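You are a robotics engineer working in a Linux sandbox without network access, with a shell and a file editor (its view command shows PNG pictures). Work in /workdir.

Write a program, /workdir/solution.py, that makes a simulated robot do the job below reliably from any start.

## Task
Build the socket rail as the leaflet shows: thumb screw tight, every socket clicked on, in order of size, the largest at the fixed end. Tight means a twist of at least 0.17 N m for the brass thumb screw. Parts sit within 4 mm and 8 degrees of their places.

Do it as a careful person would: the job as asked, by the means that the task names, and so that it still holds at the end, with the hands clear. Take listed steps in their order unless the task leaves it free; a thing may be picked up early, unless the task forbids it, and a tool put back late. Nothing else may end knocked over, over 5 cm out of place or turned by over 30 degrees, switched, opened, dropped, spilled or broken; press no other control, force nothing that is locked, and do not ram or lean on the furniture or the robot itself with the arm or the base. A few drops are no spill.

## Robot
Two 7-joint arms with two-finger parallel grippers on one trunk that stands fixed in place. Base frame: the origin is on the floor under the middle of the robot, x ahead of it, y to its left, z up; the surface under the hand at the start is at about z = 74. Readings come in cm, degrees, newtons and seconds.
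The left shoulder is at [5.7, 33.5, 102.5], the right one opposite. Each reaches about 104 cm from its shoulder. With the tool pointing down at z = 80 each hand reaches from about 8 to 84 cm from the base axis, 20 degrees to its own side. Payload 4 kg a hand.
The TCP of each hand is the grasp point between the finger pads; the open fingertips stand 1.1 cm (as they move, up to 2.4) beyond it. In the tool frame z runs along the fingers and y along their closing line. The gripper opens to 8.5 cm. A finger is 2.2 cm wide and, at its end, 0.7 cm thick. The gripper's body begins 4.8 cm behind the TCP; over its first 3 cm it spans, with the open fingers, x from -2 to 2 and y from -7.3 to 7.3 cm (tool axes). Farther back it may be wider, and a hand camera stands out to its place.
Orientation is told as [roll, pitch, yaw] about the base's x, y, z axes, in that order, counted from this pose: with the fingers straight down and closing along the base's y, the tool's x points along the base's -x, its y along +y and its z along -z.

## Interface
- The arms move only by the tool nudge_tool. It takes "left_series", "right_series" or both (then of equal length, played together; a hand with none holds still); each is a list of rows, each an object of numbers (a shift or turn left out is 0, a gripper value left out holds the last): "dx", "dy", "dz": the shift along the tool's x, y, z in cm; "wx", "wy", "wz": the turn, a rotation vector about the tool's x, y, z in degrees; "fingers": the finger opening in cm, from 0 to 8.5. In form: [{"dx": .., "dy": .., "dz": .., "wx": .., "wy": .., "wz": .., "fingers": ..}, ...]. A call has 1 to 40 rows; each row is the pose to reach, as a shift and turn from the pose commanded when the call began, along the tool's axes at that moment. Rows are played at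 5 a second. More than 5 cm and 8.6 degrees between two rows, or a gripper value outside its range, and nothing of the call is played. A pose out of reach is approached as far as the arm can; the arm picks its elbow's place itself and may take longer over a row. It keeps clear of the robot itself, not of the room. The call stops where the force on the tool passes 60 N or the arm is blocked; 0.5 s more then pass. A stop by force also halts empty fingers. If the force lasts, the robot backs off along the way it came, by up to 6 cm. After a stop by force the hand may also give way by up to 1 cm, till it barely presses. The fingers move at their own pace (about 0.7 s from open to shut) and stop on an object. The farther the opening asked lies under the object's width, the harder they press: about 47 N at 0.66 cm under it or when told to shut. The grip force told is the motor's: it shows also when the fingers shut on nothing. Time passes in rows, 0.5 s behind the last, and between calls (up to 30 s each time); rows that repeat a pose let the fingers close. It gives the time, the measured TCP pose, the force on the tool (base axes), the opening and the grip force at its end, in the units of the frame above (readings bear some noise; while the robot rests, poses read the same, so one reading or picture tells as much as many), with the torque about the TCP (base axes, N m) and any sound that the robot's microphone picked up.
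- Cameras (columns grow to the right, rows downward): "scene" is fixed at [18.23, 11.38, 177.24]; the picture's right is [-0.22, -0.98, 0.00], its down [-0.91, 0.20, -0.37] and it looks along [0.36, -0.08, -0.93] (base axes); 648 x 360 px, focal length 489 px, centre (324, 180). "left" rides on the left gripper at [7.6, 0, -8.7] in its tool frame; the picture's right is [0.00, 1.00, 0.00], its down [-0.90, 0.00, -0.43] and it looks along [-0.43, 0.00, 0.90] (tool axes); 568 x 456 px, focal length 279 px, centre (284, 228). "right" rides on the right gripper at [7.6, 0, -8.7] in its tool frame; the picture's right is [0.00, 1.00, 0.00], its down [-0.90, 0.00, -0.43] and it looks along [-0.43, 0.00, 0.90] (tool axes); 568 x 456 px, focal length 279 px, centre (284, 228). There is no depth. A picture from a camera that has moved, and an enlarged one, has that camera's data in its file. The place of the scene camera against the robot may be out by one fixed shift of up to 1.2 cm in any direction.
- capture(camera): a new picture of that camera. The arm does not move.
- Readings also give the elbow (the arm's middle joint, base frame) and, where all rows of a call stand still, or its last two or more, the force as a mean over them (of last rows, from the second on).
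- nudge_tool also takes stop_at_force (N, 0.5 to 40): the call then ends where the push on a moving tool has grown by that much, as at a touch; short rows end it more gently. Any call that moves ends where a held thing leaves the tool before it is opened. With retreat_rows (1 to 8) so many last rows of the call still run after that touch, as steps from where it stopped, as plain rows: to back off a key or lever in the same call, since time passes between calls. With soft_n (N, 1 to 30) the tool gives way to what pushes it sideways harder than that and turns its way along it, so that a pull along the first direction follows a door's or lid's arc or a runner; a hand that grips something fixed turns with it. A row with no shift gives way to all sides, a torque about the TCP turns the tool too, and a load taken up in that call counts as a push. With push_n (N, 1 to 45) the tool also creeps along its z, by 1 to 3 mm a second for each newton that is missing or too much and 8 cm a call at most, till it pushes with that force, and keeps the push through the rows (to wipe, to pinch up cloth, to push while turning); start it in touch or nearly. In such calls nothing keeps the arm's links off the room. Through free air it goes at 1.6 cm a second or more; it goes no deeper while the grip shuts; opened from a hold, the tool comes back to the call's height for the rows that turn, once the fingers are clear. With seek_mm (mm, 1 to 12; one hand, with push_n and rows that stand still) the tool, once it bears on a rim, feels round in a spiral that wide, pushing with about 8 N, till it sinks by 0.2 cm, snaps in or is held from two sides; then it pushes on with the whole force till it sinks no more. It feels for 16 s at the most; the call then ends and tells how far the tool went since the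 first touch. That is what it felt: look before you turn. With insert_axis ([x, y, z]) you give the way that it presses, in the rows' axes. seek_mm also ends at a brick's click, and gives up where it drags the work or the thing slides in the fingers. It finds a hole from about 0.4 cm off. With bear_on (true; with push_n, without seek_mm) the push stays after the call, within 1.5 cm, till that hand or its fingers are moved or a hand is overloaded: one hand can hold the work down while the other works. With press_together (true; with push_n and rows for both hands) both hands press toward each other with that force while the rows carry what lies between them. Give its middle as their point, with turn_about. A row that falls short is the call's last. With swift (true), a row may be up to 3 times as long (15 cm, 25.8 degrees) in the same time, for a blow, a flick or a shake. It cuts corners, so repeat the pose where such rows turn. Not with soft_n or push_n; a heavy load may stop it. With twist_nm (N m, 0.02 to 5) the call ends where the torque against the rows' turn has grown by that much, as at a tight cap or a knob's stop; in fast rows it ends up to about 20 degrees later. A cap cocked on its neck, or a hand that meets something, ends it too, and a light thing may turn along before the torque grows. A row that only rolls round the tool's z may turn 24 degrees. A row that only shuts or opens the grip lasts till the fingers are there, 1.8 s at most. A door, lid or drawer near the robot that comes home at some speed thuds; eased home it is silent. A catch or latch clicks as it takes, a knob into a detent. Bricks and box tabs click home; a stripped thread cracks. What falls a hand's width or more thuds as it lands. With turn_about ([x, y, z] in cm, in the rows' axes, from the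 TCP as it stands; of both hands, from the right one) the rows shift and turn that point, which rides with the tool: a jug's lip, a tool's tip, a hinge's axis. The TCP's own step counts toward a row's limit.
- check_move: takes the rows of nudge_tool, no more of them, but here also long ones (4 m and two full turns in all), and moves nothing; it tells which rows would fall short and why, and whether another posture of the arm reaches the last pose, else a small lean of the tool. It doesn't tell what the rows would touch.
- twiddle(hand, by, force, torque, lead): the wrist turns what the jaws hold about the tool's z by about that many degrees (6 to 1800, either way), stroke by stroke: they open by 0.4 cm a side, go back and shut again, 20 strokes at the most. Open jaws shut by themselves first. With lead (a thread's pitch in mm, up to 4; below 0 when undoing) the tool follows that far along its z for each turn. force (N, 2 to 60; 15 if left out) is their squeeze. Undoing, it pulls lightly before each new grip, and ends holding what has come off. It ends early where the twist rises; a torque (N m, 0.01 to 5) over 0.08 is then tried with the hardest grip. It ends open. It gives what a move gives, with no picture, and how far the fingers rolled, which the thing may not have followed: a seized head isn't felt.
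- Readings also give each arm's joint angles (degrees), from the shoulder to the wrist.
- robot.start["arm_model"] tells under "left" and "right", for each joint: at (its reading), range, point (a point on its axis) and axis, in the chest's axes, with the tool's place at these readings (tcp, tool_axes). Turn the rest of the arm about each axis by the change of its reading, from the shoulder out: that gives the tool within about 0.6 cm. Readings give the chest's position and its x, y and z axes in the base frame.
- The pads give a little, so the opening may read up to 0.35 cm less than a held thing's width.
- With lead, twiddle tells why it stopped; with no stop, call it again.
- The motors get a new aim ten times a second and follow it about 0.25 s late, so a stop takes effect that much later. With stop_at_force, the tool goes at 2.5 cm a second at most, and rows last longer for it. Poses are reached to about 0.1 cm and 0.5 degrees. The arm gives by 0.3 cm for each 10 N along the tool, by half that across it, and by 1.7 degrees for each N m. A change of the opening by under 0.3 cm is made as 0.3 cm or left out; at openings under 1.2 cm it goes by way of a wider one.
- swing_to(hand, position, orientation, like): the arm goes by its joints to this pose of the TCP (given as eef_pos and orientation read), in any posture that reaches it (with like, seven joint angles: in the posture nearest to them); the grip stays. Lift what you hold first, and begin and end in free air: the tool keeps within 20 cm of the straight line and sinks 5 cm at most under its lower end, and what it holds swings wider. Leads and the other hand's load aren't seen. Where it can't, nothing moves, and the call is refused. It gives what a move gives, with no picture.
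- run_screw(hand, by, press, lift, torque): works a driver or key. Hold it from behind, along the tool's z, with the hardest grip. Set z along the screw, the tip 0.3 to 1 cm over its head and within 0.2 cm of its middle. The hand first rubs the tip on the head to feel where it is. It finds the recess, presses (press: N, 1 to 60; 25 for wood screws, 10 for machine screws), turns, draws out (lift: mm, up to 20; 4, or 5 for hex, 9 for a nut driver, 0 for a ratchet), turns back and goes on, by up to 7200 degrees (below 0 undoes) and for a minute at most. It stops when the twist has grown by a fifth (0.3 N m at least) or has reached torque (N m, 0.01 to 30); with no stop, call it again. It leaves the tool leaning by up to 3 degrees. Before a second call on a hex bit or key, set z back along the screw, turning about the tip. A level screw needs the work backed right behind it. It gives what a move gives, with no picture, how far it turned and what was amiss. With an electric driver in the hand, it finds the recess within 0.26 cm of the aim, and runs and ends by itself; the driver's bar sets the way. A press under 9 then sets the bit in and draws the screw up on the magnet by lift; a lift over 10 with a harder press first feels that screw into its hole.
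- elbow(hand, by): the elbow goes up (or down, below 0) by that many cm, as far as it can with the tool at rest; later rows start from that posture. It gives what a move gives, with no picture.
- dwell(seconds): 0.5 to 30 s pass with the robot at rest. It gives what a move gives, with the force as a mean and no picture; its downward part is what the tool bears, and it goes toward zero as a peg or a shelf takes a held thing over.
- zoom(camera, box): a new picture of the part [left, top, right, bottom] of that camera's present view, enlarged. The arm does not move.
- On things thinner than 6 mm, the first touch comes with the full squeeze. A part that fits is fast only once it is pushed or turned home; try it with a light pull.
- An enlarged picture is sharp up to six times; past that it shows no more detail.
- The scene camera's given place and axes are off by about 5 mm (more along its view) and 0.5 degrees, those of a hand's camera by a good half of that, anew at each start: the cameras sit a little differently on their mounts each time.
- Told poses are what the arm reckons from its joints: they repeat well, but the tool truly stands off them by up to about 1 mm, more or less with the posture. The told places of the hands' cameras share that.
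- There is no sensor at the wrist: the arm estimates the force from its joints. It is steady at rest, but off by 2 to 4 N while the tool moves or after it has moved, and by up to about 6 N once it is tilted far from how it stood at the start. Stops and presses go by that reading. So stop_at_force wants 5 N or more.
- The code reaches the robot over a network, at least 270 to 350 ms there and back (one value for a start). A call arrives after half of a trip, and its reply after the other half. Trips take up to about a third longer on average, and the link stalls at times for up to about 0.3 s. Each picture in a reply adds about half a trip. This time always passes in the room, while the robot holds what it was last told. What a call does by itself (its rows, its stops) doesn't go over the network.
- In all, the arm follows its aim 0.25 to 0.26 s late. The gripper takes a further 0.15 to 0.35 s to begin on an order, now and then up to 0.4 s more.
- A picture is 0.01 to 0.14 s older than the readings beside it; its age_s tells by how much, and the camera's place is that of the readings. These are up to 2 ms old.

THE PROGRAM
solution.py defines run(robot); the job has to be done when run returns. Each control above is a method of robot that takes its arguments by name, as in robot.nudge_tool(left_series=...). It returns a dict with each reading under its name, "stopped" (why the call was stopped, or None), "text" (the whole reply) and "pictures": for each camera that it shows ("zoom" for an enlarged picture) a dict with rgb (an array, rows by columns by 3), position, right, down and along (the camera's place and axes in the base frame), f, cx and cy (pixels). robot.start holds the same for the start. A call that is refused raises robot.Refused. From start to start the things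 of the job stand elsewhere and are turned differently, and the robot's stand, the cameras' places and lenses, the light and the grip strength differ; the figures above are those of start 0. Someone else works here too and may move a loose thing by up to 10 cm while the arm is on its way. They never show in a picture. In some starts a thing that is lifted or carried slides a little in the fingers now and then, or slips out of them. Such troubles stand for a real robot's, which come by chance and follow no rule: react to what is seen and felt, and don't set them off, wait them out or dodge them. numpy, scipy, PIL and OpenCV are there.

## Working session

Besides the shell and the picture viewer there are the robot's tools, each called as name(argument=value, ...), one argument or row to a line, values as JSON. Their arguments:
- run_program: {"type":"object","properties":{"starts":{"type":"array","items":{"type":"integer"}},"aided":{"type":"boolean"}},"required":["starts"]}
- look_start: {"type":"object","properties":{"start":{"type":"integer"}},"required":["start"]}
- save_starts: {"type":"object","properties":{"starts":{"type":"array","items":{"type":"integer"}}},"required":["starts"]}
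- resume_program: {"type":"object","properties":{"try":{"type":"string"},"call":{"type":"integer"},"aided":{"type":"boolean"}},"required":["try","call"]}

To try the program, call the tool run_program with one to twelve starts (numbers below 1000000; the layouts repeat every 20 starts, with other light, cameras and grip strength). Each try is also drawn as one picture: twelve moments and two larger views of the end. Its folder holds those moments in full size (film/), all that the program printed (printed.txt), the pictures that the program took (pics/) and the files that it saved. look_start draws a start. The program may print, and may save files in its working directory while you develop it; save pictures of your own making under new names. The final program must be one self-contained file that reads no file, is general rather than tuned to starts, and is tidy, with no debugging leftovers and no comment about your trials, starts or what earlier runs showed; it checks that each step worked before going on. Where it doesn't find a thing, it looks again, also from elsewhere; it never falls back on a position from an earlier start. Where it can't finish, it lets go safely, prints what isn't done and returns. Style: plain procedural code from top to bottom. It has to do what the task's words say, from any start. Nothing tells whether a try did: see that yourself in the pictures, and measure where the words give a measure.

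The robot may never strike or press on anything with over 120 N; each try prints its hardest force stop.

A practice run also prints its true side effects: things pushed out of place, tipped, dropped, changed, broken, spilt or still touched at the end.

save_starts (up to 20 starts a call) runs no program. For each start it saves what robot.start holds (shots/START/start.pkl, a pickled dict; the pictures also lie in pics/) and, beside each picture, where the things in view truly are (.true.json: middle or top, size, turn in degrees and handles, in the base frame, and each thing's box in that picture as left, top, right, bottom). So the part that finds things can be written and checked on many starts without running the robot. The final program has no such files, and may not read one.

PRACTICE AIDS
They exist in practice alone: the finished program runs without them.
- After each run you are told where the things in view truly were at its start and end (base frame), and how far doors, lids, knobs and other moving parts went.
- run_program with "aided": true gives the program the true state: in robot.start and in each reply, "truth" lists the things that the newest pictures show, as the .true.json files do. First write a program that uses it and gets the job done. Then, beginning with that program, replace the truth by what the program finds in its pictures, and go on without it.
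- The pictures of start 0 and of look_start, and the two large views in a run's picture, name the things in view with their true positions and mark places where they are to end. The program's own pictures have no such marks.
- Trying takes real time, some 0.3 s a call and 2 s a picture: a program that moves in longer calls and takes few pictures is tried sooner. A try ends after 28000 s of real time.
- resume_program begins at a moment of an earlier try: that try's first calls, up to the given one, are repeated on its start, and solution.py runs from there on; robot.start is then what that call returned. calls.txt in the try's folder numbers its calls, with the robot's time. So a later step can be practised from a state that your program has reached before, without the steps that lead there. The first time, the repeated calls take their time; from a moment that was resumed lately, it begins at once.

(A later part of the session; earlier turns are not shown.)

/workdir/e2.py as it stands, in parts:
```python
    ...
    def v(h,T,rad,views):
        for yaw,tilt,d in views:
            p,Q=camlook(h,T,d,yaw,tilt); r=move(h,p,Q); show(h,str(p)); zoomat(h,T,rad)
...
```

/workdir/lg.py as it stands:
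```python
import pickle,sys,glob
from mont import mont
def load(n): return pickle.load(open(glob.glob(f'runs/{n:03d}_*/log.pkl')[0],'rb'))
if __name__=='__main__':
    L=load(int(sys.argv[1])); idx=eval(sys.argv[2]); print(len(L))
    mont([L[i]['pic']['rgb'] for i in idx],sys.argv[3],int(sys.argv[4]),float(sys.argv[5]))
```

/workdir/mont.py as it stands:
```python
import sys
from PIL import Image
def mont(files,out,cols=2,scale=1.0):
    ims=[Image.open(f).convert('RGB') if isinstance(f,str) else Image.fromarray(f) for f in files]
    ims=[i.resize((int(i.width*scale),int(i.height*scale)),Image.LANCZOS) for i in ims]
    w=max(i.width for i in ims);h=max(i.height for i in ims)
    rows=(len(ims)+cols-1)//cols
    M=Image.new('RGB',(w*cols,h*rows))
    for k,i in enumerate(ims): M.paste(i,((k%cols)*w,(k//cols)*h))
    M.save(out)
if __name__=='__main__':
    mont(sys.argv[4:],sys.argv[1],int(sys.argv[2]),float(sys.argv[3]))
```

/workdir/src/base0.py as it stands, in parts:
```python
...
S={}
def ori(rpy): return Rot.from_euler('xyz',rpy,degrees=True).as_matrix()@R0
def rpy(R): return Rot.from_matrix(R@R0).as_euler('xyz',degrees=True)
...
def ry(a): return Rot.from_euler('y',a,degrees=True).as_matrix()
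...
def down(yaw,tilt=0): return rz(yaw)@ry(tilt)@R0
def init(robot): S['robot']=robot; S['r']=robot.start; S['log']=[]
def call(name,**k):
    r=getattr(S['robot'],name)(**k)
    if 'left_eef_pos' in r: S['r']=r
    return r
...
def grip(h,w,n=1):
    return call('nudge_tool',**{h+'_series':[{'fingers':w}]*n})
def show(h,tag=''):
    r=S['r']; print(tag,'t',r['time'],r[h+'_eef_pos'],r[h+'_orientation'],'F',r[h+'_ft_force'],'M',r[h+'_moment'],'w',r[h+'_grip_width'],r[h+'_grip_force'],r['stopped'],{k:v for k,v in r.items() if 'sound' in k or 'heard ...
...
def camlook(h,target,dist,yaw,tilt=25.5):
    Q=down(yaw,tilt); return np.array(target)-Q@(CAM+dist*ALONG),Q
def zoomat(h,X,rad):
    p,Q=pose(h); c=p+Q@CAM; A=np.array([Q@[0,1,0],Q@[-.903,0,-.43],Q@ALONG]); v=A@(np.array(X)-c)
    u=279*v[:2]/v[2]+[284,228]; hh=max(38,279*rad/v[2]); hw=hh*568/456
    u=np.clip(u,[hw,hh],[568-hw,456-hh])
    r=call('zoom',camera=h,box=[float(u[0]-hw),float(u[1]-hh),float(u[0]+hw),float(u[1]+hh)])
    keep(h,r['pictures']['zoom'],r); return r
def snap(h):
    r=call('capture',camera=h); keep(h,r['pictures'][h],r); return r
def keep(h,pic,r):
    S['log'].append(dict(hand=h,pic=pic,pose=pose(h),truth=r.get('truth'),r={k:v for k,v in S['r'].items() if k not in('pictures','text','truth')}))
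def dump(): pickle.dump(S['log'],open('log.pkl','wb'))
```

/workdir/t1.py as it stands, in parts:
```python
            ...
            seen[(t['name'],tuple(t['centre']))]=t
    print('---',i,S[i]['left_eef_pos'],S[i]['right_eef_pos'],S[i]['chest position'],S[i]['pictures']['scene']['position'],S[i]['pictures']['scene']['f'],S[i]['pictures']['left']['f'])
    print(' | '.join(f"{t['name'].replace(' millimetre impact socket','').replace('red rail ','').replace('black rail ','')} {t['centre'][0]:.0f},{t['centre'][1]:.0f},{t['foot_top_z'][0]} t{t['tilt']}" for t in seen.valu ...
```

View /workdir/m3.png

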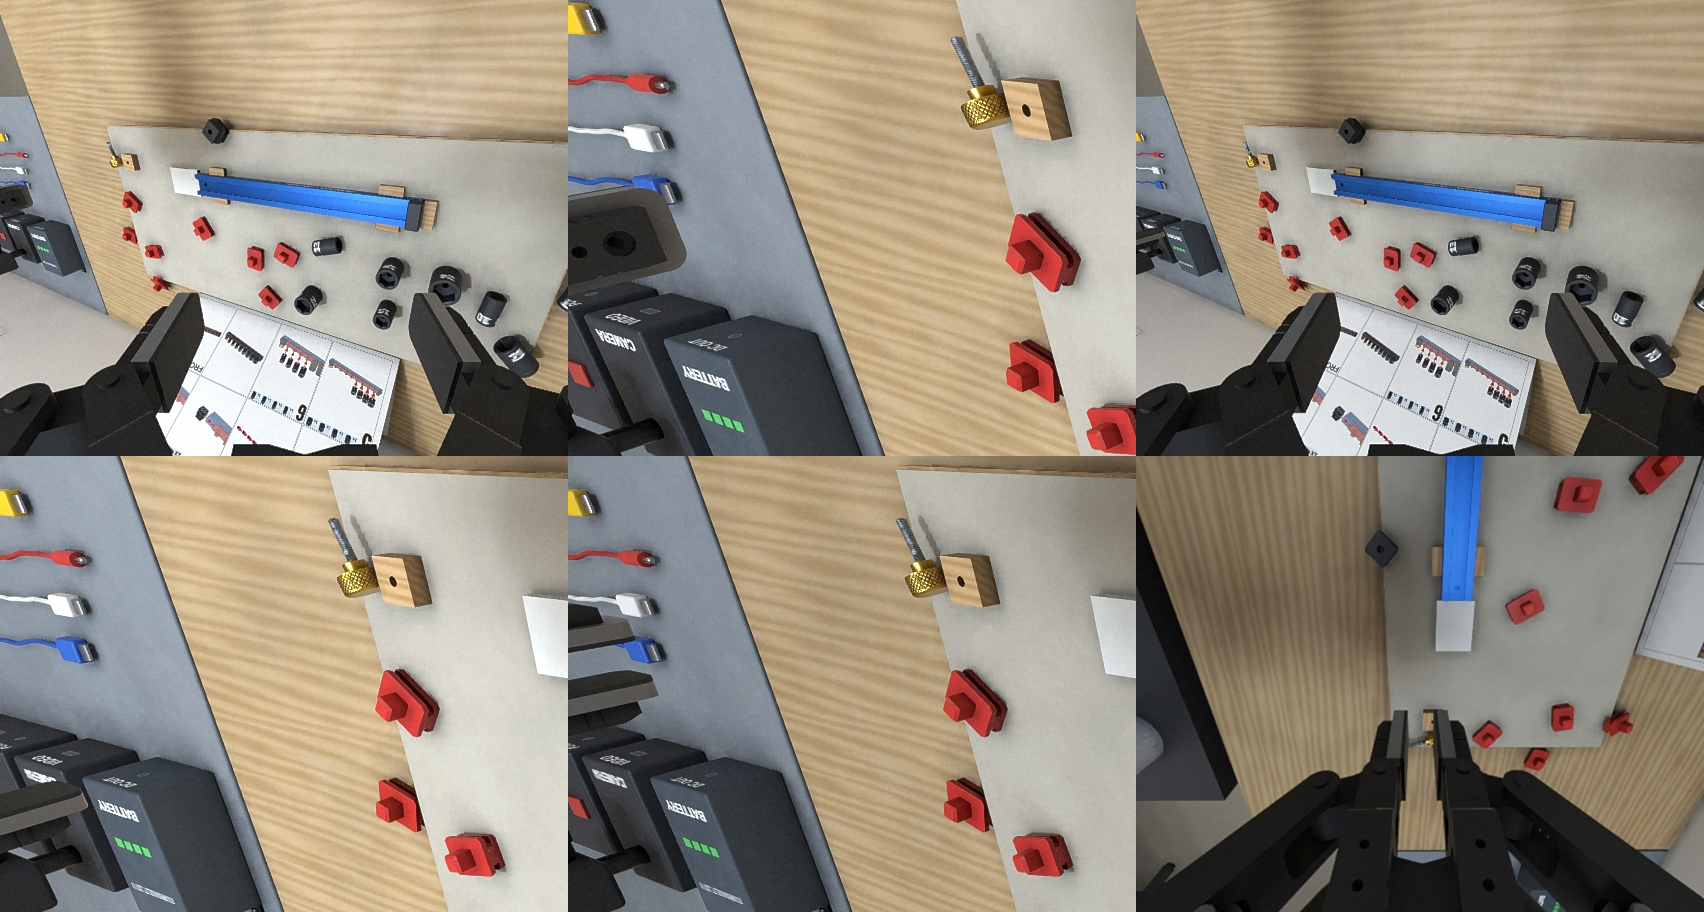

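```bash
cd /workdir; cat > src/kin0.py <<'E'
def skew(v):
    K=np.zeros(v.shape[:-1]+(3,3)); K[...,0,1],K[...,0,2],K[...,1,2]=-v[...,2],v[...,1],-v[...,0]
    return K-np.swapaxes(K,-1,-2)
def make_arm(start,h):
    m=start['arm_model'][h]; C=np.array(start['chest axes'],float).T; c=np.array(start['chest position'])
    ax=np.array(m['axis'])@C.T; ax/=np.linalg.norm(ax,axis=1)[:,None]
    U,_,V=np.linalg.svd(C@np.array(m['tool_axes']).T)
    return dict(at=np.array(m['at']),range=np.array(m['range']),axis=ax,point=np.array(m['point'])@C.T+c,tcp=C@m['tcp']+c,Q=U@V,K=skew(ax))
def fk(A,q):
    a=np.radians(np.atleast_2d(q)-A['at']); n=len(a); R=np.tile(np.eye(3),(n,1,1)); t=np.zeros((n,3)); P=[];W=[]
    for j in range(7):
        P.append(R@A['point'][j]+t); W.append(R@A['axis'][j]); K=A['K'][j]
        R=R@(np.eye(3)+np.sin(a[:,j,None,None])*K+(1-np.cos(a[:,j,None,None]))*(K@K)); t=P[-1]-R@A['point'][j]
    return R@A['tcp']+t,R@A['Q'],np.stack(P,1),np.stack(W,1)
def ik(A,p,Q,q,wt=(1,1,1,1,1,1,1),its=30):
    q=np.array(np.atleast_2d(q),float); wt=np.array(wt,float)
    for _ in range(its):
        x,R,P,W=fk(A,q)
        e=np.concatenate([(p-x)/30,Rot.from_matrix(Q@R.transpose(0,2,1)).as_rotvec()],1)
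        if np.abs(e).max()<1e-4: break
        J=np.concatenate([np.cross(W,x[:,None]-P)/30,W],2).transpose(0,2,1)*wt
        d=(J.transpose(0,2,1)@np.linalg.solve(J@J.transpose(0,2,1)+1e-4*np.eye(6),e[...,None]))[...,0]*wt
        q+=np.degrees(d/np.maximum(1,np.abs(d).max(1,keepdims=True)/.4))
    return q,np.abs(e).max(1)<1e-3
E
cat > t2.py <<'E'
exec(open('src/base0.py').read()); exec(open('src/kin0.py').read())
from lg import load
np.set_printoptions(precision=2,suppress=True,linewidth=160)
st=pickle.load(open('shots/0/start.pkl','rb'))
L=load(4)
for h in ('left','right'):
    A=make_arm(st,h)
    for l in L[:15:2]:
        x,R,P,W=fk(A,l['r'][h+'_joint angles']); print(x[0]-l['r'][h+'_eef_pos'],Rot.from_matrix(R[0]@ori(l['r'][h+'_orientation']).T).as_rotvec(degrees=True),P[0,3]-l['r'][h+'_elbow'])
    x,R,P,W=fk(A,np.zeros(7)); print(x,R[0],P[0],W[0],sep='\n')
E
python3 t2.py
```

```text
[-0.    0.06  0.01] [-0.01  0.03 -0.  ] [ 0.02  0.02 -0.02]
[-0.06  0.07  0.  ] [0.08 0.07 0.07] [-0.02 -0.03  0.  ]
[0.   0.05 0.  ] [ 0.03 -0.04  0.04] [ 0.03 -0.03 -0.06]
[-0.01 -0.01 -0.04] [-0.03 -0.01 -0.07] [ 0.06  0.04 -0.02]
[0.01 0.04 0.02] [ 0.   -0.01  0.09] [-0.02  0.08  0.  ]
[-0.04  0.04 -0.01] [0.02 0.01 0.  ] [-0.03  0.07 -0.02]
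[ 0.02  0.04 -0.02] [-0.05  0.08 -0.03] [-0.01  0.08 -0.04]
[-0.04 -0.01  0.  ] [-0.05  0.06 -0.17] [-0.02 -0.02 -0.05]
[[  6.    32.87 206.93]]
[[-1.  0.  0.]
 [-0. -1.  0.]
 [ 0.  0.  1.]]
[[  6.    33.02  89.64]
 [  6.    33.56 102.48]
 [  6.01  34.19 123.52]
 [  6.    33.55 144.55]
 [  6.    32.91 165.39]
 [  6.    32.9  175.98]
 [  5.99  32.87 192.73]]
[[ 0.  0. -1.]
 [ 0.  1.  0.]
 [-0. -0.  1.]
 [-0.  1. -0.]
 [-0.  0.  1.]
 [ 0.  1.  0.]
 [ 0.  0.  1.]]
[ 0.02 -0.02 -0.05] [-0.09  0.07 -0.05] [ 0.04 -0.04  0.03]
[ 0.   -0.02 -0.04] [-0.09  0.07  0.05] [ 0.05 -0.02  0.02]
[ 0.01 -0.03 -0.03] [-0.09 -0.03  0.05] [-0.05 -0.03  0.04]
[ 0.01 -0.04 -0.03] [-0.09  0.07 -0.05] [ 0.04 -0.02  0.03]
[ 0.02 -0.04 -0.01] [-0.04 -0.06 -0.01] [ 0.   -0.03  0.07]
[ 0.01  0.01 -0.  ] [-0.04  0.04 -0.01] [ 0.    0.08 -0.04]
[ 0.01 -0.    0.03] [-0.03  0.01  0.06] [ 0.04 -0.    0.01]
[ 0.02  0.07 -0.02] [ 0.07 -0.04  0.07] [-0.03  0.1   0.02]
[[  6.01 -32.85 206.95]]
[[-1. -0.  0.]
 [ 0. -1. -0.]
 [ 0. -0.  1.]]
[[  6.   -32.98  89.64]
 [  6.   -33.51 102.48]
 [  6.   -34.16 123.51]
 [  6.   -33.52 144.56]
 [  6.   -32.88 165.41]
 [  6.01 -32.86 176.  ]
 [  6.01 -32.85 192.74]]
[[ 0.  0.  1.]
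 [ 0.  1.  0.]
 [-0. -0. -1.]
 [ 0.  1. -0.]
 [-0. -0. -1.]
 [-0.  1. -0.]
 [-0.  0. -1.]]
```

```bash
cd /workdir; cat >> src/kin0.py <<'E'
def postures(A,p,Q,swivels=(-50,-25,0,25,50)):
    x,Z,P,W=[v[0] for v in fk(A,np.zeros(7))]
    sg=np.sign(W.sum(1)); l1,l2,l3=P[3,2]-P[1,2],P[5,2]-P[3,2],x[2]-P[5,2]
    v=p-l3*Q[:,2]-P[1]; d=np.linalg.norm(v)
    if d>l1+l2-.3: return np.zeros((0,7))
    u=v/d; up=np.array([0,0,1.])-u[2]*u; up/=np.linalg.norm(up); a=(l1*l1-l2*l2+d*d)/(2*d); out=[]
    for s in np.radians(swivels):
        e=a*u+np.sqrt(max(l1*l1-a*a,1e-6))*(np.cos(s)*up+np.sin(s)*np.cross(u,up))
        z=e/l1; y=np.cross(e,v-e); y/=np.linalg.norm(y); U=np.stack([np.cross(y,z),y,z],1)
        q4=np.degrees(np.arccos(np.clip(z@(v-e)/l2,-1,1)))
        sh=Rot.from_matrix(U).as_euler('ZYZ',degrees=True); w=Rot.from_matrix((U@ry(q4)).T@Q@Z.T).as_euler('ZYZ',degrees=True)
        for ww in (w,[w[0]+180,-w[1],w[2]+180]): out.append((np.r_[sh,q4,ww]*sg+180)%360-180)
    q,ok=ik(A,p,Q,out,(1,1,.05,1,1,1,1),8)
    return q[ok&(q>A['range'][:,0]+3).all(1)&(q<A['range'][:,1]-3).all(1)]
E
cat > e3.py <<'E'
np.set_printoptions(precision=1,suppress=True,linewidth=160)
def run(robot):
    init(robot); A={h:make_arm(robot.start,h) for h in('left','right')}
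    def sw(h,p,Q,s=(0,),k=None):
        p=np.array(p,float); qs=postures(A[h],p,Q,s); q0=np.array(S['r'][h+'_joint angles'])
        q=qs[np.argmin(np.abs(qs-q0).max(1))] if k is None else qs[k]; t=S['r']['time']
        try: r=call('swing_to',hand=h,position=p.tolist(),orientation=rpy(Q).tolist(),like=q.tolist())
        except robot.Refused as e: print('refused',e,q0,q); return
        print(h,'dt',round(r['time']-t,1),'from',q0,'want',q,'got',r[h+'_joint angles'],r[h+'_eef_pos'],r[h+'_orientation'],r['stopped']); print('   ',[l for l in r['text'].split('\n') if not l.startswith(('left','right','chest','time'))])
    sw('left',[50,30,100],down(0),(0,-10,10,20,-20))
    sw('left',[50,25,100],down(90))
    sw('left',[50,25,100],down(270))
    sw('right',[50,-20,100],down(-90))
    sw('left',[45,8,105],down(90))
    sw('right',[45,-28,100],down(-90))
    p,Q=camlook('left',[45,-28,110],38,-90,-64.5)
    p,Q=camlook('left',[50,-10,108],36,180,-64.5); print(p)
    sw('left',[45,35,105],down(180))
    sw('right',[42,0,100],down(-90))
    sw('left',p*0+[0,0,0]+camlook('left',[42,0,110],36,-45,-64.5)[0],camlook('left',[42,0,110],36,-45,-64.5)[1],(0,20,-20))
    sw('right',[42,0,100],down(-135))
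    snap('left'); zoomat('left',[42,0,112],18); zoomat('left',[42,0,102],7)
    sw('right',[42,0,100],down(-45))
    zoomat('left',[42,0,112],18); zoomat('left',[42,0,102],8)
    for w in (5,3,1.2,0):
        grip('right',w); show('right'); zoomat('left',[42,0,102],8)
    dump()
E
cat > exp.sh <<'E'
#!/bin/bash
cat src/base0.py src/kin0.py $1 > solution.py
E
./exp.sh e3.py
```

```text
(no output)
```

run_program(
  starts=[0],
)

```text
start 0: the program crashed; ended at 39 s after 8 calls; force stops 0; side effects: none; picture: runs/005_start0/film.png
truly, at the start (base frame, cm): red rail clip middle [65.8, -2.1, 76.4], turned -4.0 degrees; red rail clip middle [72.9, 0.2, 76.4], turned 50.0 degrees; red rail clip middle [68.4, -36.6, 75.2], turned -107.0 degrees; red rail clip middle [59.8, -31.2, 76.4], turned 52.0 degrees; red rail clip middle [62.3, -13.0, 76.4], turned -149.0 degrees; red rail clip middle [63.7, 3.9, 76.4], turned -110.0 degrees; red rail clip middle [70.1, -28.3, 76.4], turned -80.0 degrees; red rail clip middle [78.8, -29.5, 76.0], turned -173.0 degrees; black rail stop middle [45.9, -7.0, 76.3], turned -133.0 degrees; twenty-four millimetre impact socket middle [62.2, 26.7, 77.1], turned -90.0 degrees; twenty-two millimetre impact socket middle [70.1, 8.3, 77.1], turned -36.0 degrees; twenty-one millimetre impact socket middle [69.9, 35.8, 76.7], turned -134.0 degrees; nineteen millimetre impact socket middle [62.2, 20.1, 77.1], turned -90.0 degrees; seventeen millimetre impact socket middle [60.8, 39.6, 75.3], turned -12.0 degrees; fifteen millimetre impact socket middle [68.8, 20.1, 77.1], turned -90.0 degrees; thirteen millimetre impact socket middle [60.7, 10.9, 76.4], turned -70.0 degrees
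truly, at the end (base frame, cm): red rail clip middle [65.8, -2.1, 76.4], turned -4.0 degrees; red rail clip middle [72.9, 0.2, 76.4], turned 50.0 degrees; red rail clip middle [68.4, -36.6, 75.2], turned -107.0 degrees; red rail clip middle [59.8, -31.2, 76.4], turned 52.0 degrees; red rail clip middle [62.3, -13.0, 76.4], turned -149.0 degrees; red rail clip middle [63.7, 3.9, 76.4], turned -110.0 degrees; red rail clip middle [70.1, -28.3, 76.4], turned -80.0 degrees; red rail clip middle [78.8, -29.5, 76.0], turned -173.0 degrees; black rail stop middle [45.9, -7.0, 76.3], turned -133.0 degrees; twenty-four millimetre impact socket middle [62.2, 26.7, 77.1], turned -90.0 degrees; twenty-two millimetre impact socket middle [70.1, 8.3, 77.1], turned -36.0 degrees; twenty-one millimetre impact socket middle [69.9, 35.8, 76.7], turned -134.0 degrees; nineteen millimetre impact socket middle [62.2, 20.1, 77.1], turned -90.0 degrees; seventeen millimetre impact socket middle [60.8, 39.6, 75.3], turned -12.0 degrees; fifteen millimetre impact socket middle [68.8, 20.1, 77.1], turned -90.0 degrees; thirteen millimetre impact socket middle [60.7, 10.9, 76.4], turned -70.0 degrees
 0.  88.9 -0.  70.  79.9] got [9.2, 21.3, -1.2, 88.7, 0.4, 70.2, 79.5] [49.96, 24.99, 100.0] [0.2, 0.0, 90.0] None
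    []
left dt 10.1 from [ 9.2 21.3 -1.2 88.7  0.4 70.2 79.5] want [  10.1   21.2    0.    88.9   -0.    70.  -100.1] got [11.1, 21.0, 1.3, 89.1, -0.5, 69.7, -99.6] [49.99, 24.97, 100.01] [0.2, 0.0, -90.1] None
    []
right dt 4.5 from [-12.9  32.  -50.8  80.8  24.7  78.8 141.5] want [16.3 22.6  0.  86.6  0.  70.8 73.7] got [15.8, 22.6, -0.5, 86.6, 0.0, 70.7, 73.7] [50.0, -20.01, 100.03] [0.0, 0.2, -90.0] None
    []
left dt 9.0 from [ 11.1  21.    1.3  89.1  -0.5  69.7 -99.6] want [32.5 21.5  0.  78.9 -0.  79.6 57.5] got [31.1, 21.5, -2.0, 79.0, 0.7, 79.5, 56.7] [45.01, 8.02, 104.96] [0.0, 0.1, 90.2] None
    []
right dt 1.8 from [15.8 22.7 -0.6 86.6  0.1 70.7 73.7] want [ 7.1 14.3  0.  98.7  0.  67.  82.9] got [7.4, 14.2, 0.7, 98.8, -0.4, 66.9, 83.4] [44.98, -28.06, 100.02] [0.0, 0.2, -90.0] None
    []
[ 74.9 -10.  111.1]
left dt 3.8 from [31.2 21.5 -2.  79.   0.7 79.5 56.7] want [-3.1 11.8  0.  92.5 -0.  75.8  3.1] got [-1.3, 11.8, 2.3, 92.4, -0.5, 75.9, 3.6] [45.01, 35.01, 104.99] [0.0, -0.1, -179.9] None
    []
right dt 2.9 from [ 7.5 14.3  0.7 98.7 -0.4 67.  83.3] want [42.3 26.5  0.  80.5  0.  73.  47.7] got [40.4, 26.7, -3.2, 80.3, 1.4, 73.0, 46.4] [42.01, 0.08, 99.95] [-0.1, 0.0, -89.9] None
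    []
Traceback (most recent call last):
  File "solution.py", line 110, in run
    sw('left',p*0+[0,0,0]+camlook('left',[42,0,110],36,-45,-64.5)[0],camlook('left',[42,0,110],36,-45,-64.5)[1],(0,20,-20))
    ~~^^^^^^^^^^^^^^^^^^^^^^^^^^^^^^^^^^^^^^^^^^^^^^^^^^^^^^^^^^^^^^^^^^^^^^^^^^^^^^^^^^^^^^^^^^^^^^^^^^^^^^^^^^^^^^^^^^^^^
  File "solution.py", line 96, in sw
    q=qs[np.argmin(np.abs(qs-q0).max(1))] if k is None else qs[k]; t=S['r']['time']
         ~~~~~~~~~^^^^^^^^^^^^^^^^^^^^^^
ValueError: attempt to get argmin of an empty sequence
```

```bash
cd /workdir; cat runs/005*/printed.txt | cut -c1-330; python3 lg.py 5 '[1,2,3,4,6,8]' m3.png 3 1
```

```text
left dt 1.5 from [-29.   32.9 -55.3  79.1  26.9  81.7 154.3] want [-24.8  26.2 -43.   89.   18.5  72.1 159.1] got [-24.8, 26.3, -43.0, 88.9, 18.6, 72.2, 159.0] [49.99, 30.01, 99.99] [0.1, 0.1, 0.0] None
    []
left dt 5.0 from [-24.8  26.3 -43.   88.9  18.6  72.2 159. ] want [10.1 21.2  0.  88.9 -0.  70.  79.9] got [9.2, 21.3, -1.2, 88.7, 0.4, 70.2, 79.5] [49.96, 24.99, 100.0] [0.2, 0.0, 90.0] None
    []
left dt 10.1 from [ 9.2 21.3 -1.2 88.7  0.4 70.2 79.5] want [  10.1   21.2    0.    88.9   -0.    70.  -100.1] got [11.1, 21.0, 1.3, 89.1, -0.5, 69.7, -99.6] [49.99, 24.97, 100.01] [0.2, 0.0, -90.1] None
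    []
right dt 4.5 from [-12.9  32.  -50.8  80.8  24.7  78.8 141.5] want [16.3 22.6  0.  86.6  0.  70.8 73.7] got [15.8, 22.6, -0.5, 86.6, 0.0, 70.7, 73.7] [50.0, -20.01, 100.03] [0.0, 0.2, -90.0] None
    []
left dt 9.0 from [ 11.1  21.    1.3  89.1  -0.5  69.7 -99.6] want [32.5 21.5  0.  78.9 -0.  79.6 57.5] got [31.1, 21.5, -2.0, 79.0, 0.7, 79.5, 56.7] [45.01, 8.02, 104.96] [0.0, 0.1, 90.2] None
    []
right dt 1.8 from [15.8 22.7 -0.6 86.6  0.1 70.7 73.7] want [ 7.1 14.3  0.  98.7  0.  67.  82.9] got [7.4, 14.2, 0.7, 98.8, -0.4, 66.9, 83.4] [44.98, -28.06, 100.02] [0.0, 0.2, -90.0] None
    []
[ 74.9 -10.  111.1]
left dt 3.8 from [31.2 21.5 -2.  79.   0.7 79.5 56.7] want [-3.1 11.8  0.  92.5 -0.  75.8  3.1] got [-1.3, 11.8, 2.3, 92.4, -0.5, 75.9, 3.6] [45.01, 35.01, 104.99] [0.0, -0.1, -179.9] None
    []
right dt 2.9 from [ 7.5 14.3  0.7 98.7 -0.4 67.  83.3] want [42.3 26.5  0.  80.5  0.  73.  47.7] got [40.4, 26.7, -3.2, 80.3, 1.4, 73.0, 46.4] [42.01, 0.08, 99.95] [-0.1, 0.0, -89.9] None
    []
Traceback (most recent call last):
  File "solution.py", line 110, in run
    sw('left',p*0+[0,0,0]+camlook('left',[42,0,110],36,-45,-64.5)[0],camlook('left',[42,0,110],36,-45,-64.5)[1],(0,20,-20))
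    ~~^^^^^^^^^^^^^^^^^^^^^^^^^^^^^^^^^^^^^^^^^^^^^^^^^^^^^^^^^^^^^^^^^^^^^^^^^^^^^^^^^^^^^^^^^^^^^^^^^^^^^^^^^^^^^^^^^^^^^
  File "solution.py", line 96, in sw
    q=qs[np.argmin(np.abs(qs-q0).max(1))] if k is None else qs[k]; t=S['r']['time']
         ~~~~~~~~~^^^^^^^^^^^^^^^^^^^^^^
ValueError: attempt to get argmin of an empty sequenceTraceback (most recent call last):
  File "/workdir/lg.py", line 5, in <module>
    L=load(int(sys.argv[1])); idx=eval(sys.argv[2]); print(len(L))
  File "/workdir/lg.py", line 3, in load
    def load(n): return pickle.load(open(glob.glob(f'runs/{n:03d}_*/log.pkl')[0],'rb'))
                                         ~~~~~~~~~~~~~~~~~~~~~~~~~~~~~~~~~~~~^^^
IndexError: list index out of range
```

```bash
cd /workdir; cat > e3.py <<'E'
np.set_printoptions(precision=1,suppress=True,linewidth=160)
def run(robot):
    init(robot); A={h:make_arm(robot.start,h) for h in('left','right')}
    def sw(h,p,Q,s=(0,),k=None):
        p=np.array(p,float); qs=postures(A[h],p,Q,s); q0=np.array(S['r'][h+'_joint angles'])
        if not len(qs): print('none',p); return
        q=qs[np.argmin(np.abs(qs-q0).max(1))] if k is None else qs[k]; t=S['r']['time']
        try: r=call('swing_to',hand=h,position=p.tolist(),orientation=rpy(Q).tolist(),like=q.tolist())
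        except robot.Refused as e: print('refused',e,q0,q); return
        print(h,'dt',round(r['time']-t,1),'from',q0,'want',q,'got',r[h+'_joint angles'],r[h+'_eef_pos'],r[h+'_orientation'],r['stopped'])
    T=np.array([58,10,100.])
    sw('left',T,down(150))
    p,Q=camlook('right',T+[0,0,6],40,60,-64.5)
    sw('right',p,Q,(0,20,-20,40,-40,60,-60))
    h='right'
    zoomat(h,T+[0,0,12],18); zoomat(h,T+[0,0,3],8)
    sw('left',T,down(60))
    zoomat(h,T+[0,0,12],18); zoomat(h,T+[0,0,2],8)
    for w in (5,3,1.2,0):
        grip('left',w); show('left'); zoomat(h,T+[0,0,2],8)
    dump()
E
./exp.sh e3.py
```

```text
(no output)
```

run_program(
  starts=[0],
)

```text
start 0: the program ran to its end; ended at 33 s after 15 calls; force stops 0; side effects: none; picture: runs/006_start0/film.png
truly, at the start (base frame, cm): red rail clip middle [65.8, -2.1, 76.4], turned -4.0 degrees; red rail clip middle [72.9, 0.2, 76.4], turned 50.0 degrees; red rail clip middle [68.4, -36.6, 75.2], turned -107.0 degrees; red rail clip middle [59.8, -31.2, 76.4], turned 52.0 degrees; red rail clip middle [62.3, -13.0, 76.4], turned -149.0 degrees; red rail clip middle [63.7, 3.9, 76.4], turned -110.0 degrees; red rail clip middle [70.1, -28.3, 76.4], turned -80.0 degrees; red rail clip middle [78.8, -29.5, 76.0], turned -173.0 degrees; black rail stop middle [45.9, -7.0, 76.3], turned -133.0 degrees; twenty-four millimetre impact socket middle [62.2, 26.7, 77.1], turned -90.0 degrees; twenty-two millimetre impact socket middle [70.1, 8.3, 77.1], turned -36.0 degrees; twenty-one millimetre impact socket middle [69.9, 35.8, 76.7], turned -134.0 degrees; nineteen millimetre impact socket middle [62.2, 20.1, 77.1], turned -90.0 degrees; seventeen millimetre impact socket middle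 [60.8, 39.6, 75.3], turned -12.0 degrees; fifteen millimetre impact socket middle [68.8, 20.1, 77.1], turned -90.0 degrees; thirteen millimetre impact socket middle [60.7, 10.9, 76.4], turned -70.0 degrees
truly, at the end (base frame, cm): red rail clip middle [65.8, -2.1, 76.4], turned -4.0 degrees; red rail clip middle [72.9, 0.2, 76.4], turned 50.0 degrees; red rail clip middle [68.4, -36.6, 75.2], turned -107.0 degrees; red rail clip middle [59.8, -31.2, 76.4], turned 52.0 degrees; red rail clip middle [62.3, -13.0, 76.4], turned -149.0 degrees; red rail clip middle [63.7, 3.9, 76.4], turned -110.0 degrees; red rail clip middle [70.1, -28.3, 76.4], turned -80.0 degrees; red rail clip middle [78.8, -29.5, 76.0], turned -173.0 degrees; black rail stop middle [45.9, -7.0, 76.3], turned -133.0 degrees; twenty-four millimetre impact socket middle [62.2, 26.7, 77.1], turned -90.0 degrees; twenty-two millimetre impact socket middle [70.1, 8.3, 77.1], turned -36.0 degrees; twenty-one millimetre impact socket middle [69.9, 35.8, 76.7], turned -134.0 degrees; nineteen millimetre impact socket middle [62.2, 20.1, 77.1], turned -90.0 degrees; seventeen millimetre impact socket middle [60.8, 39.6, 75.3], turned -12.0 degrees; fifteen millimetre impact socket middle [68.8, 20.1, 77.1], turned -90.0 degrees; thirteen millimetre impact socket middle [60.7, 10.9, 76.4], turned -70.0 degrees
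left dt 8.3 from [-29.   32.9 -55.3  79.1  26.9  81.7 154.3] want [23.7 37.8  0.  60.9 -0.  81.3  6.3] got [22.6, 37.8, -2.2, 61.0, 1.2, 81.2, 5.4] [58.01, 9.98, 100.0] [0.2, 0.1, 150.1] None
right dt 7.1 from [-12.9  32.  -50.8  80.8  24.7  78.8 141.5] want [-81.2  38.4 -98.4 130.3 135.6 -16.4  95.5] got [-81.3, 38.2, -98.1, 130.4, 134.1, -16.8, 96.8] [43.52, -15.03, 109.14] [0.6, -64.7, 59.4] None
left dt 6.8 from [22.5 37.8 -2.2 61.   1.2 81.2  5.5] want [23.7 37.8  0.  60.9 -0.  81.3 96.3] got [24.1, 37.7, 0.8, 61.1, -0.5, 81.1, 96.5] [58.03, 10.0, 99.98] [-0.1, 0.0, 60.2] None
 t 25.3 [58.03, 10.0, 99.97] [-0.1, 0.0, 60.2] F [0.2, 0.6, 2.1] M [-0.09, 0.01, -0.05] w 5.04 0.0 None {}
 t 27.5 [58.03, 10.0, 99.97] [-0.1, 0.0, 60.2] F [0.2, 0.7, 2.2] M [-0.1, 0.01, -0.04] w 3.03 0.1 None {}
 t 29.6 [58.03, 10.0, 99.97] [-0.1, 0.0, 60.2] F [0.3, 0.7, 2.1] M [-0.11, 0.01, -0.06] w 1.23 0.1 None {}
 t 31.8 [58.03, 10.0, 99.97] [-0.1, 0.0, 60.2] F [0.3, 0.6, 2.1] M [-0.11, 0.01, -0.05] w 0.0 34.0 None {}
```

```bash
cd /workdir; cat runs/006*/printed.txt | cut -c1-330; cat > t3.py <<'E'
exec(open('src/base0.py').read())
from lg import *
L=load(6); ims=[]
for i in (0,1,2,3,5,7):
    l=L[i]; P=l['pic']; im=cv2.resize(P['rgb'],None,fx=1.15,fy=1.15); im=(255*(im/255.)**.6).astype('uint8')
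    p=np.array(l['r']['left_eef_pos']); Q=ori(l['r']['left_orientation']); A=np.array([P['right'],P['down'],P['along']])
    def pr(X):
        v=A@(p+Q@X-P['position']); return tuple(np.round(1.15*(P['f']*v[:2]/v[2]+[P['cx'],P['cy']])).astype(int))
    st=5 if i in(0,2) else 2
    for a in np.arange(-10,11,st):
        for z in np.arange(-30,5,st):
            X=[a,0,z] if i<2 else [0,a,z]
            cv2.circle(im,pr(np.array(X)),2 if a or z else 4,(255,0,0) if (a==0 or z==0) else (0,255,0),-1)
    ims.append(im)
mont(ims,'m3.png',3,1)
E
python3 t3.py
```

```text
left dt 8.3 from [-29.   32.9 -55.3  79.1  26.9  81.7 154.3] want [23.7 37.8  0.  60.9 -0.  81.3  6.3] got [22.6, 37.8, -2.2, 61.0, 1.2, 81.2, 5.4] [58.01, 9.98, 100.0] [0.2, 0.1, 150.1] None
right dt 7.1 from [-12.9  32.  -50.8  80.8  24.7  78.8 141.5] want [-81.2  38.4 -98.4 130.3 135.6 -16.4  95.5] got [-81.3, 38.2, -98.1, 130.4, 134.1, -16.8, 96.8] [43.52, -15.03, 109.14] [0.6, -64.7, 59.4] None
left dt 6.8 from [22.5 37.8 -2.2 61.   1.2 81.2  5.5] want [23.7 37.8  0.  60.9 -0.  81.3 96.3] got [24.1, 37.7, 0.8, 61.1, -0.5, 81.1, 96.5] [58.03, 10.0, 99.98] [-0.1, 0.0, 60.2] None
 t 25.3 [58.03, 10.0, 99.97] [-0.1, 0.0, 60.2] F [0.2, 0.6, 2.1] M [-0.09, 0.01, -0.05] w 5.04 0.0 None {}
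 t 27.5 [58.03, 10.0, 99.97] [-0.1, 0.0, 60.2] F [0.2, 0.7, 2.2] M [-0.1, 0.01, -0.04] w 3.03 0.1 None {}
 t 29.6 [58.03, 10.0, 99.97] [-0.1, 0.0, 60.2] F [0.3, 0.7, 2.1] M [-0.11, 0.01, -0.06] w 1.23 0.1 None {}
 t 31.8 [58.03, 10.0, 99.97] [-0.1, 0.0, 60.2] F [0.3, 0.6, 2.1] M [-0.11, 0.01, -0.05] w 0.0 34.0 None {}
```

View /workdir/m3.png

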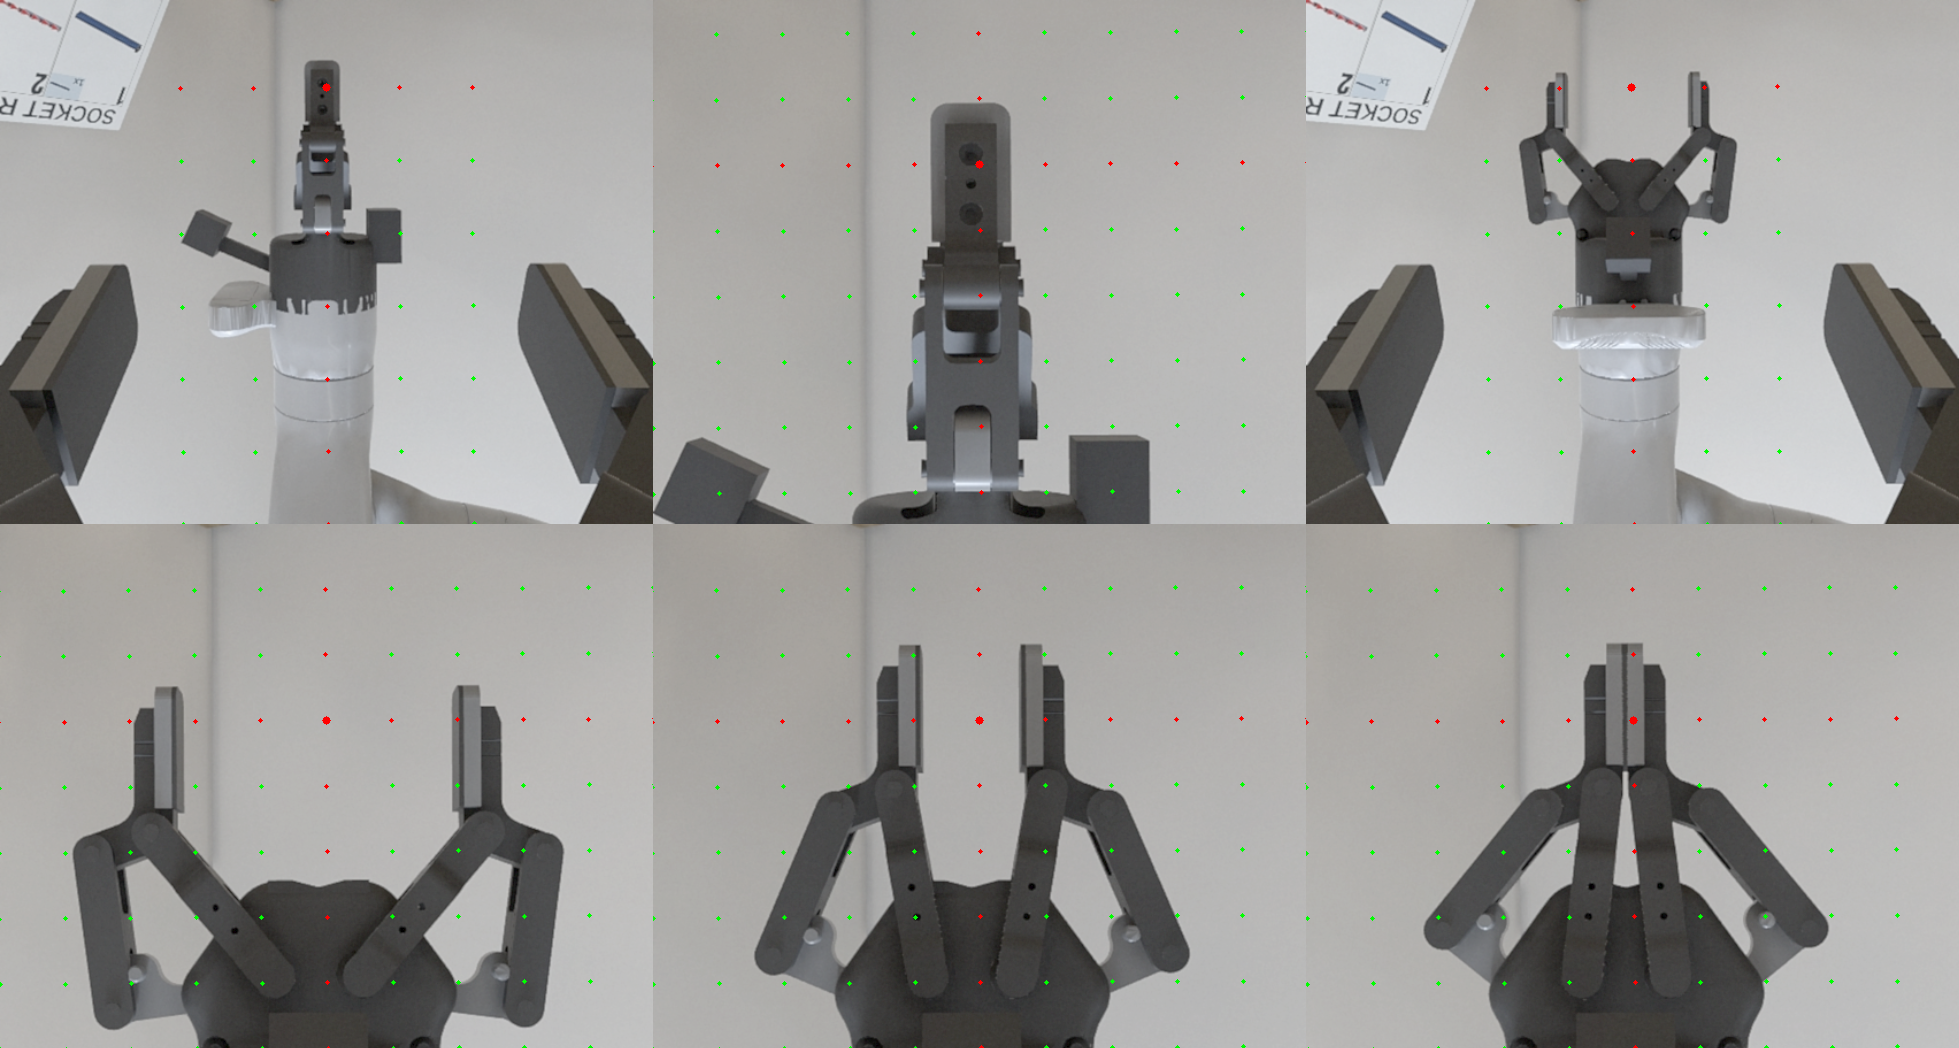

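```bash
cd /workdir
cat > e4.py <<'E'
np.set_printoptions(precision=1,suppress=True,linewidth=160)
def run(robot):
    init(robot); A={h:make_arm(robot.start,h) for h in('left','right')}
    def sw(h,p,Q,s=(0,),k=None):
        p=np.array(p,float); qs=postures(A[h],p,Q,s); q0=np.array(S['r'][h+'_joint angles'])
        if not len(qs): print('none',p); return
        q=qs[np.argmin(np.abs(qs-q0).max(1))] if k is None else qs[k]; t=S['r']['time']
        try: r=call('swing_to',hand=h,position=p.tolist(),orientation=rpy(Q).tolist(),like=q.tolist())
        except robot.Refused as e: print('refused',e,q0,q); return
        if r['stopped']: print(r['stopped'])
    def z(h,box):
        r=call('zoom',camera=h,box=box); keep(h,r['pictures']['zoom'],r)
    for h,s in (('left',1),('right',-1)): sw(h,[48,36*s,106],down(90*s))
    for h,s in (('left',1),('right',-1)):
        for x,y in ((48,36),(65,36),(63,14),(46,14)):
            if (x,y)!=(48,36): sw(h,[x,y*s,106],down(90*s))
            snap(h)
        sw(h,[40,25*s,96],down(90*s))
        z(h,[85,250,235,370]); z(h,[333,250,483,370])
        grip(h,3.0); z(h,[184,230,384,390]); grip(h,8.5)
        sw(h,[40,36*s,106],down(90*s))
    dump()
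E
./exp.sh e4.py
```

```text
(no output)
```

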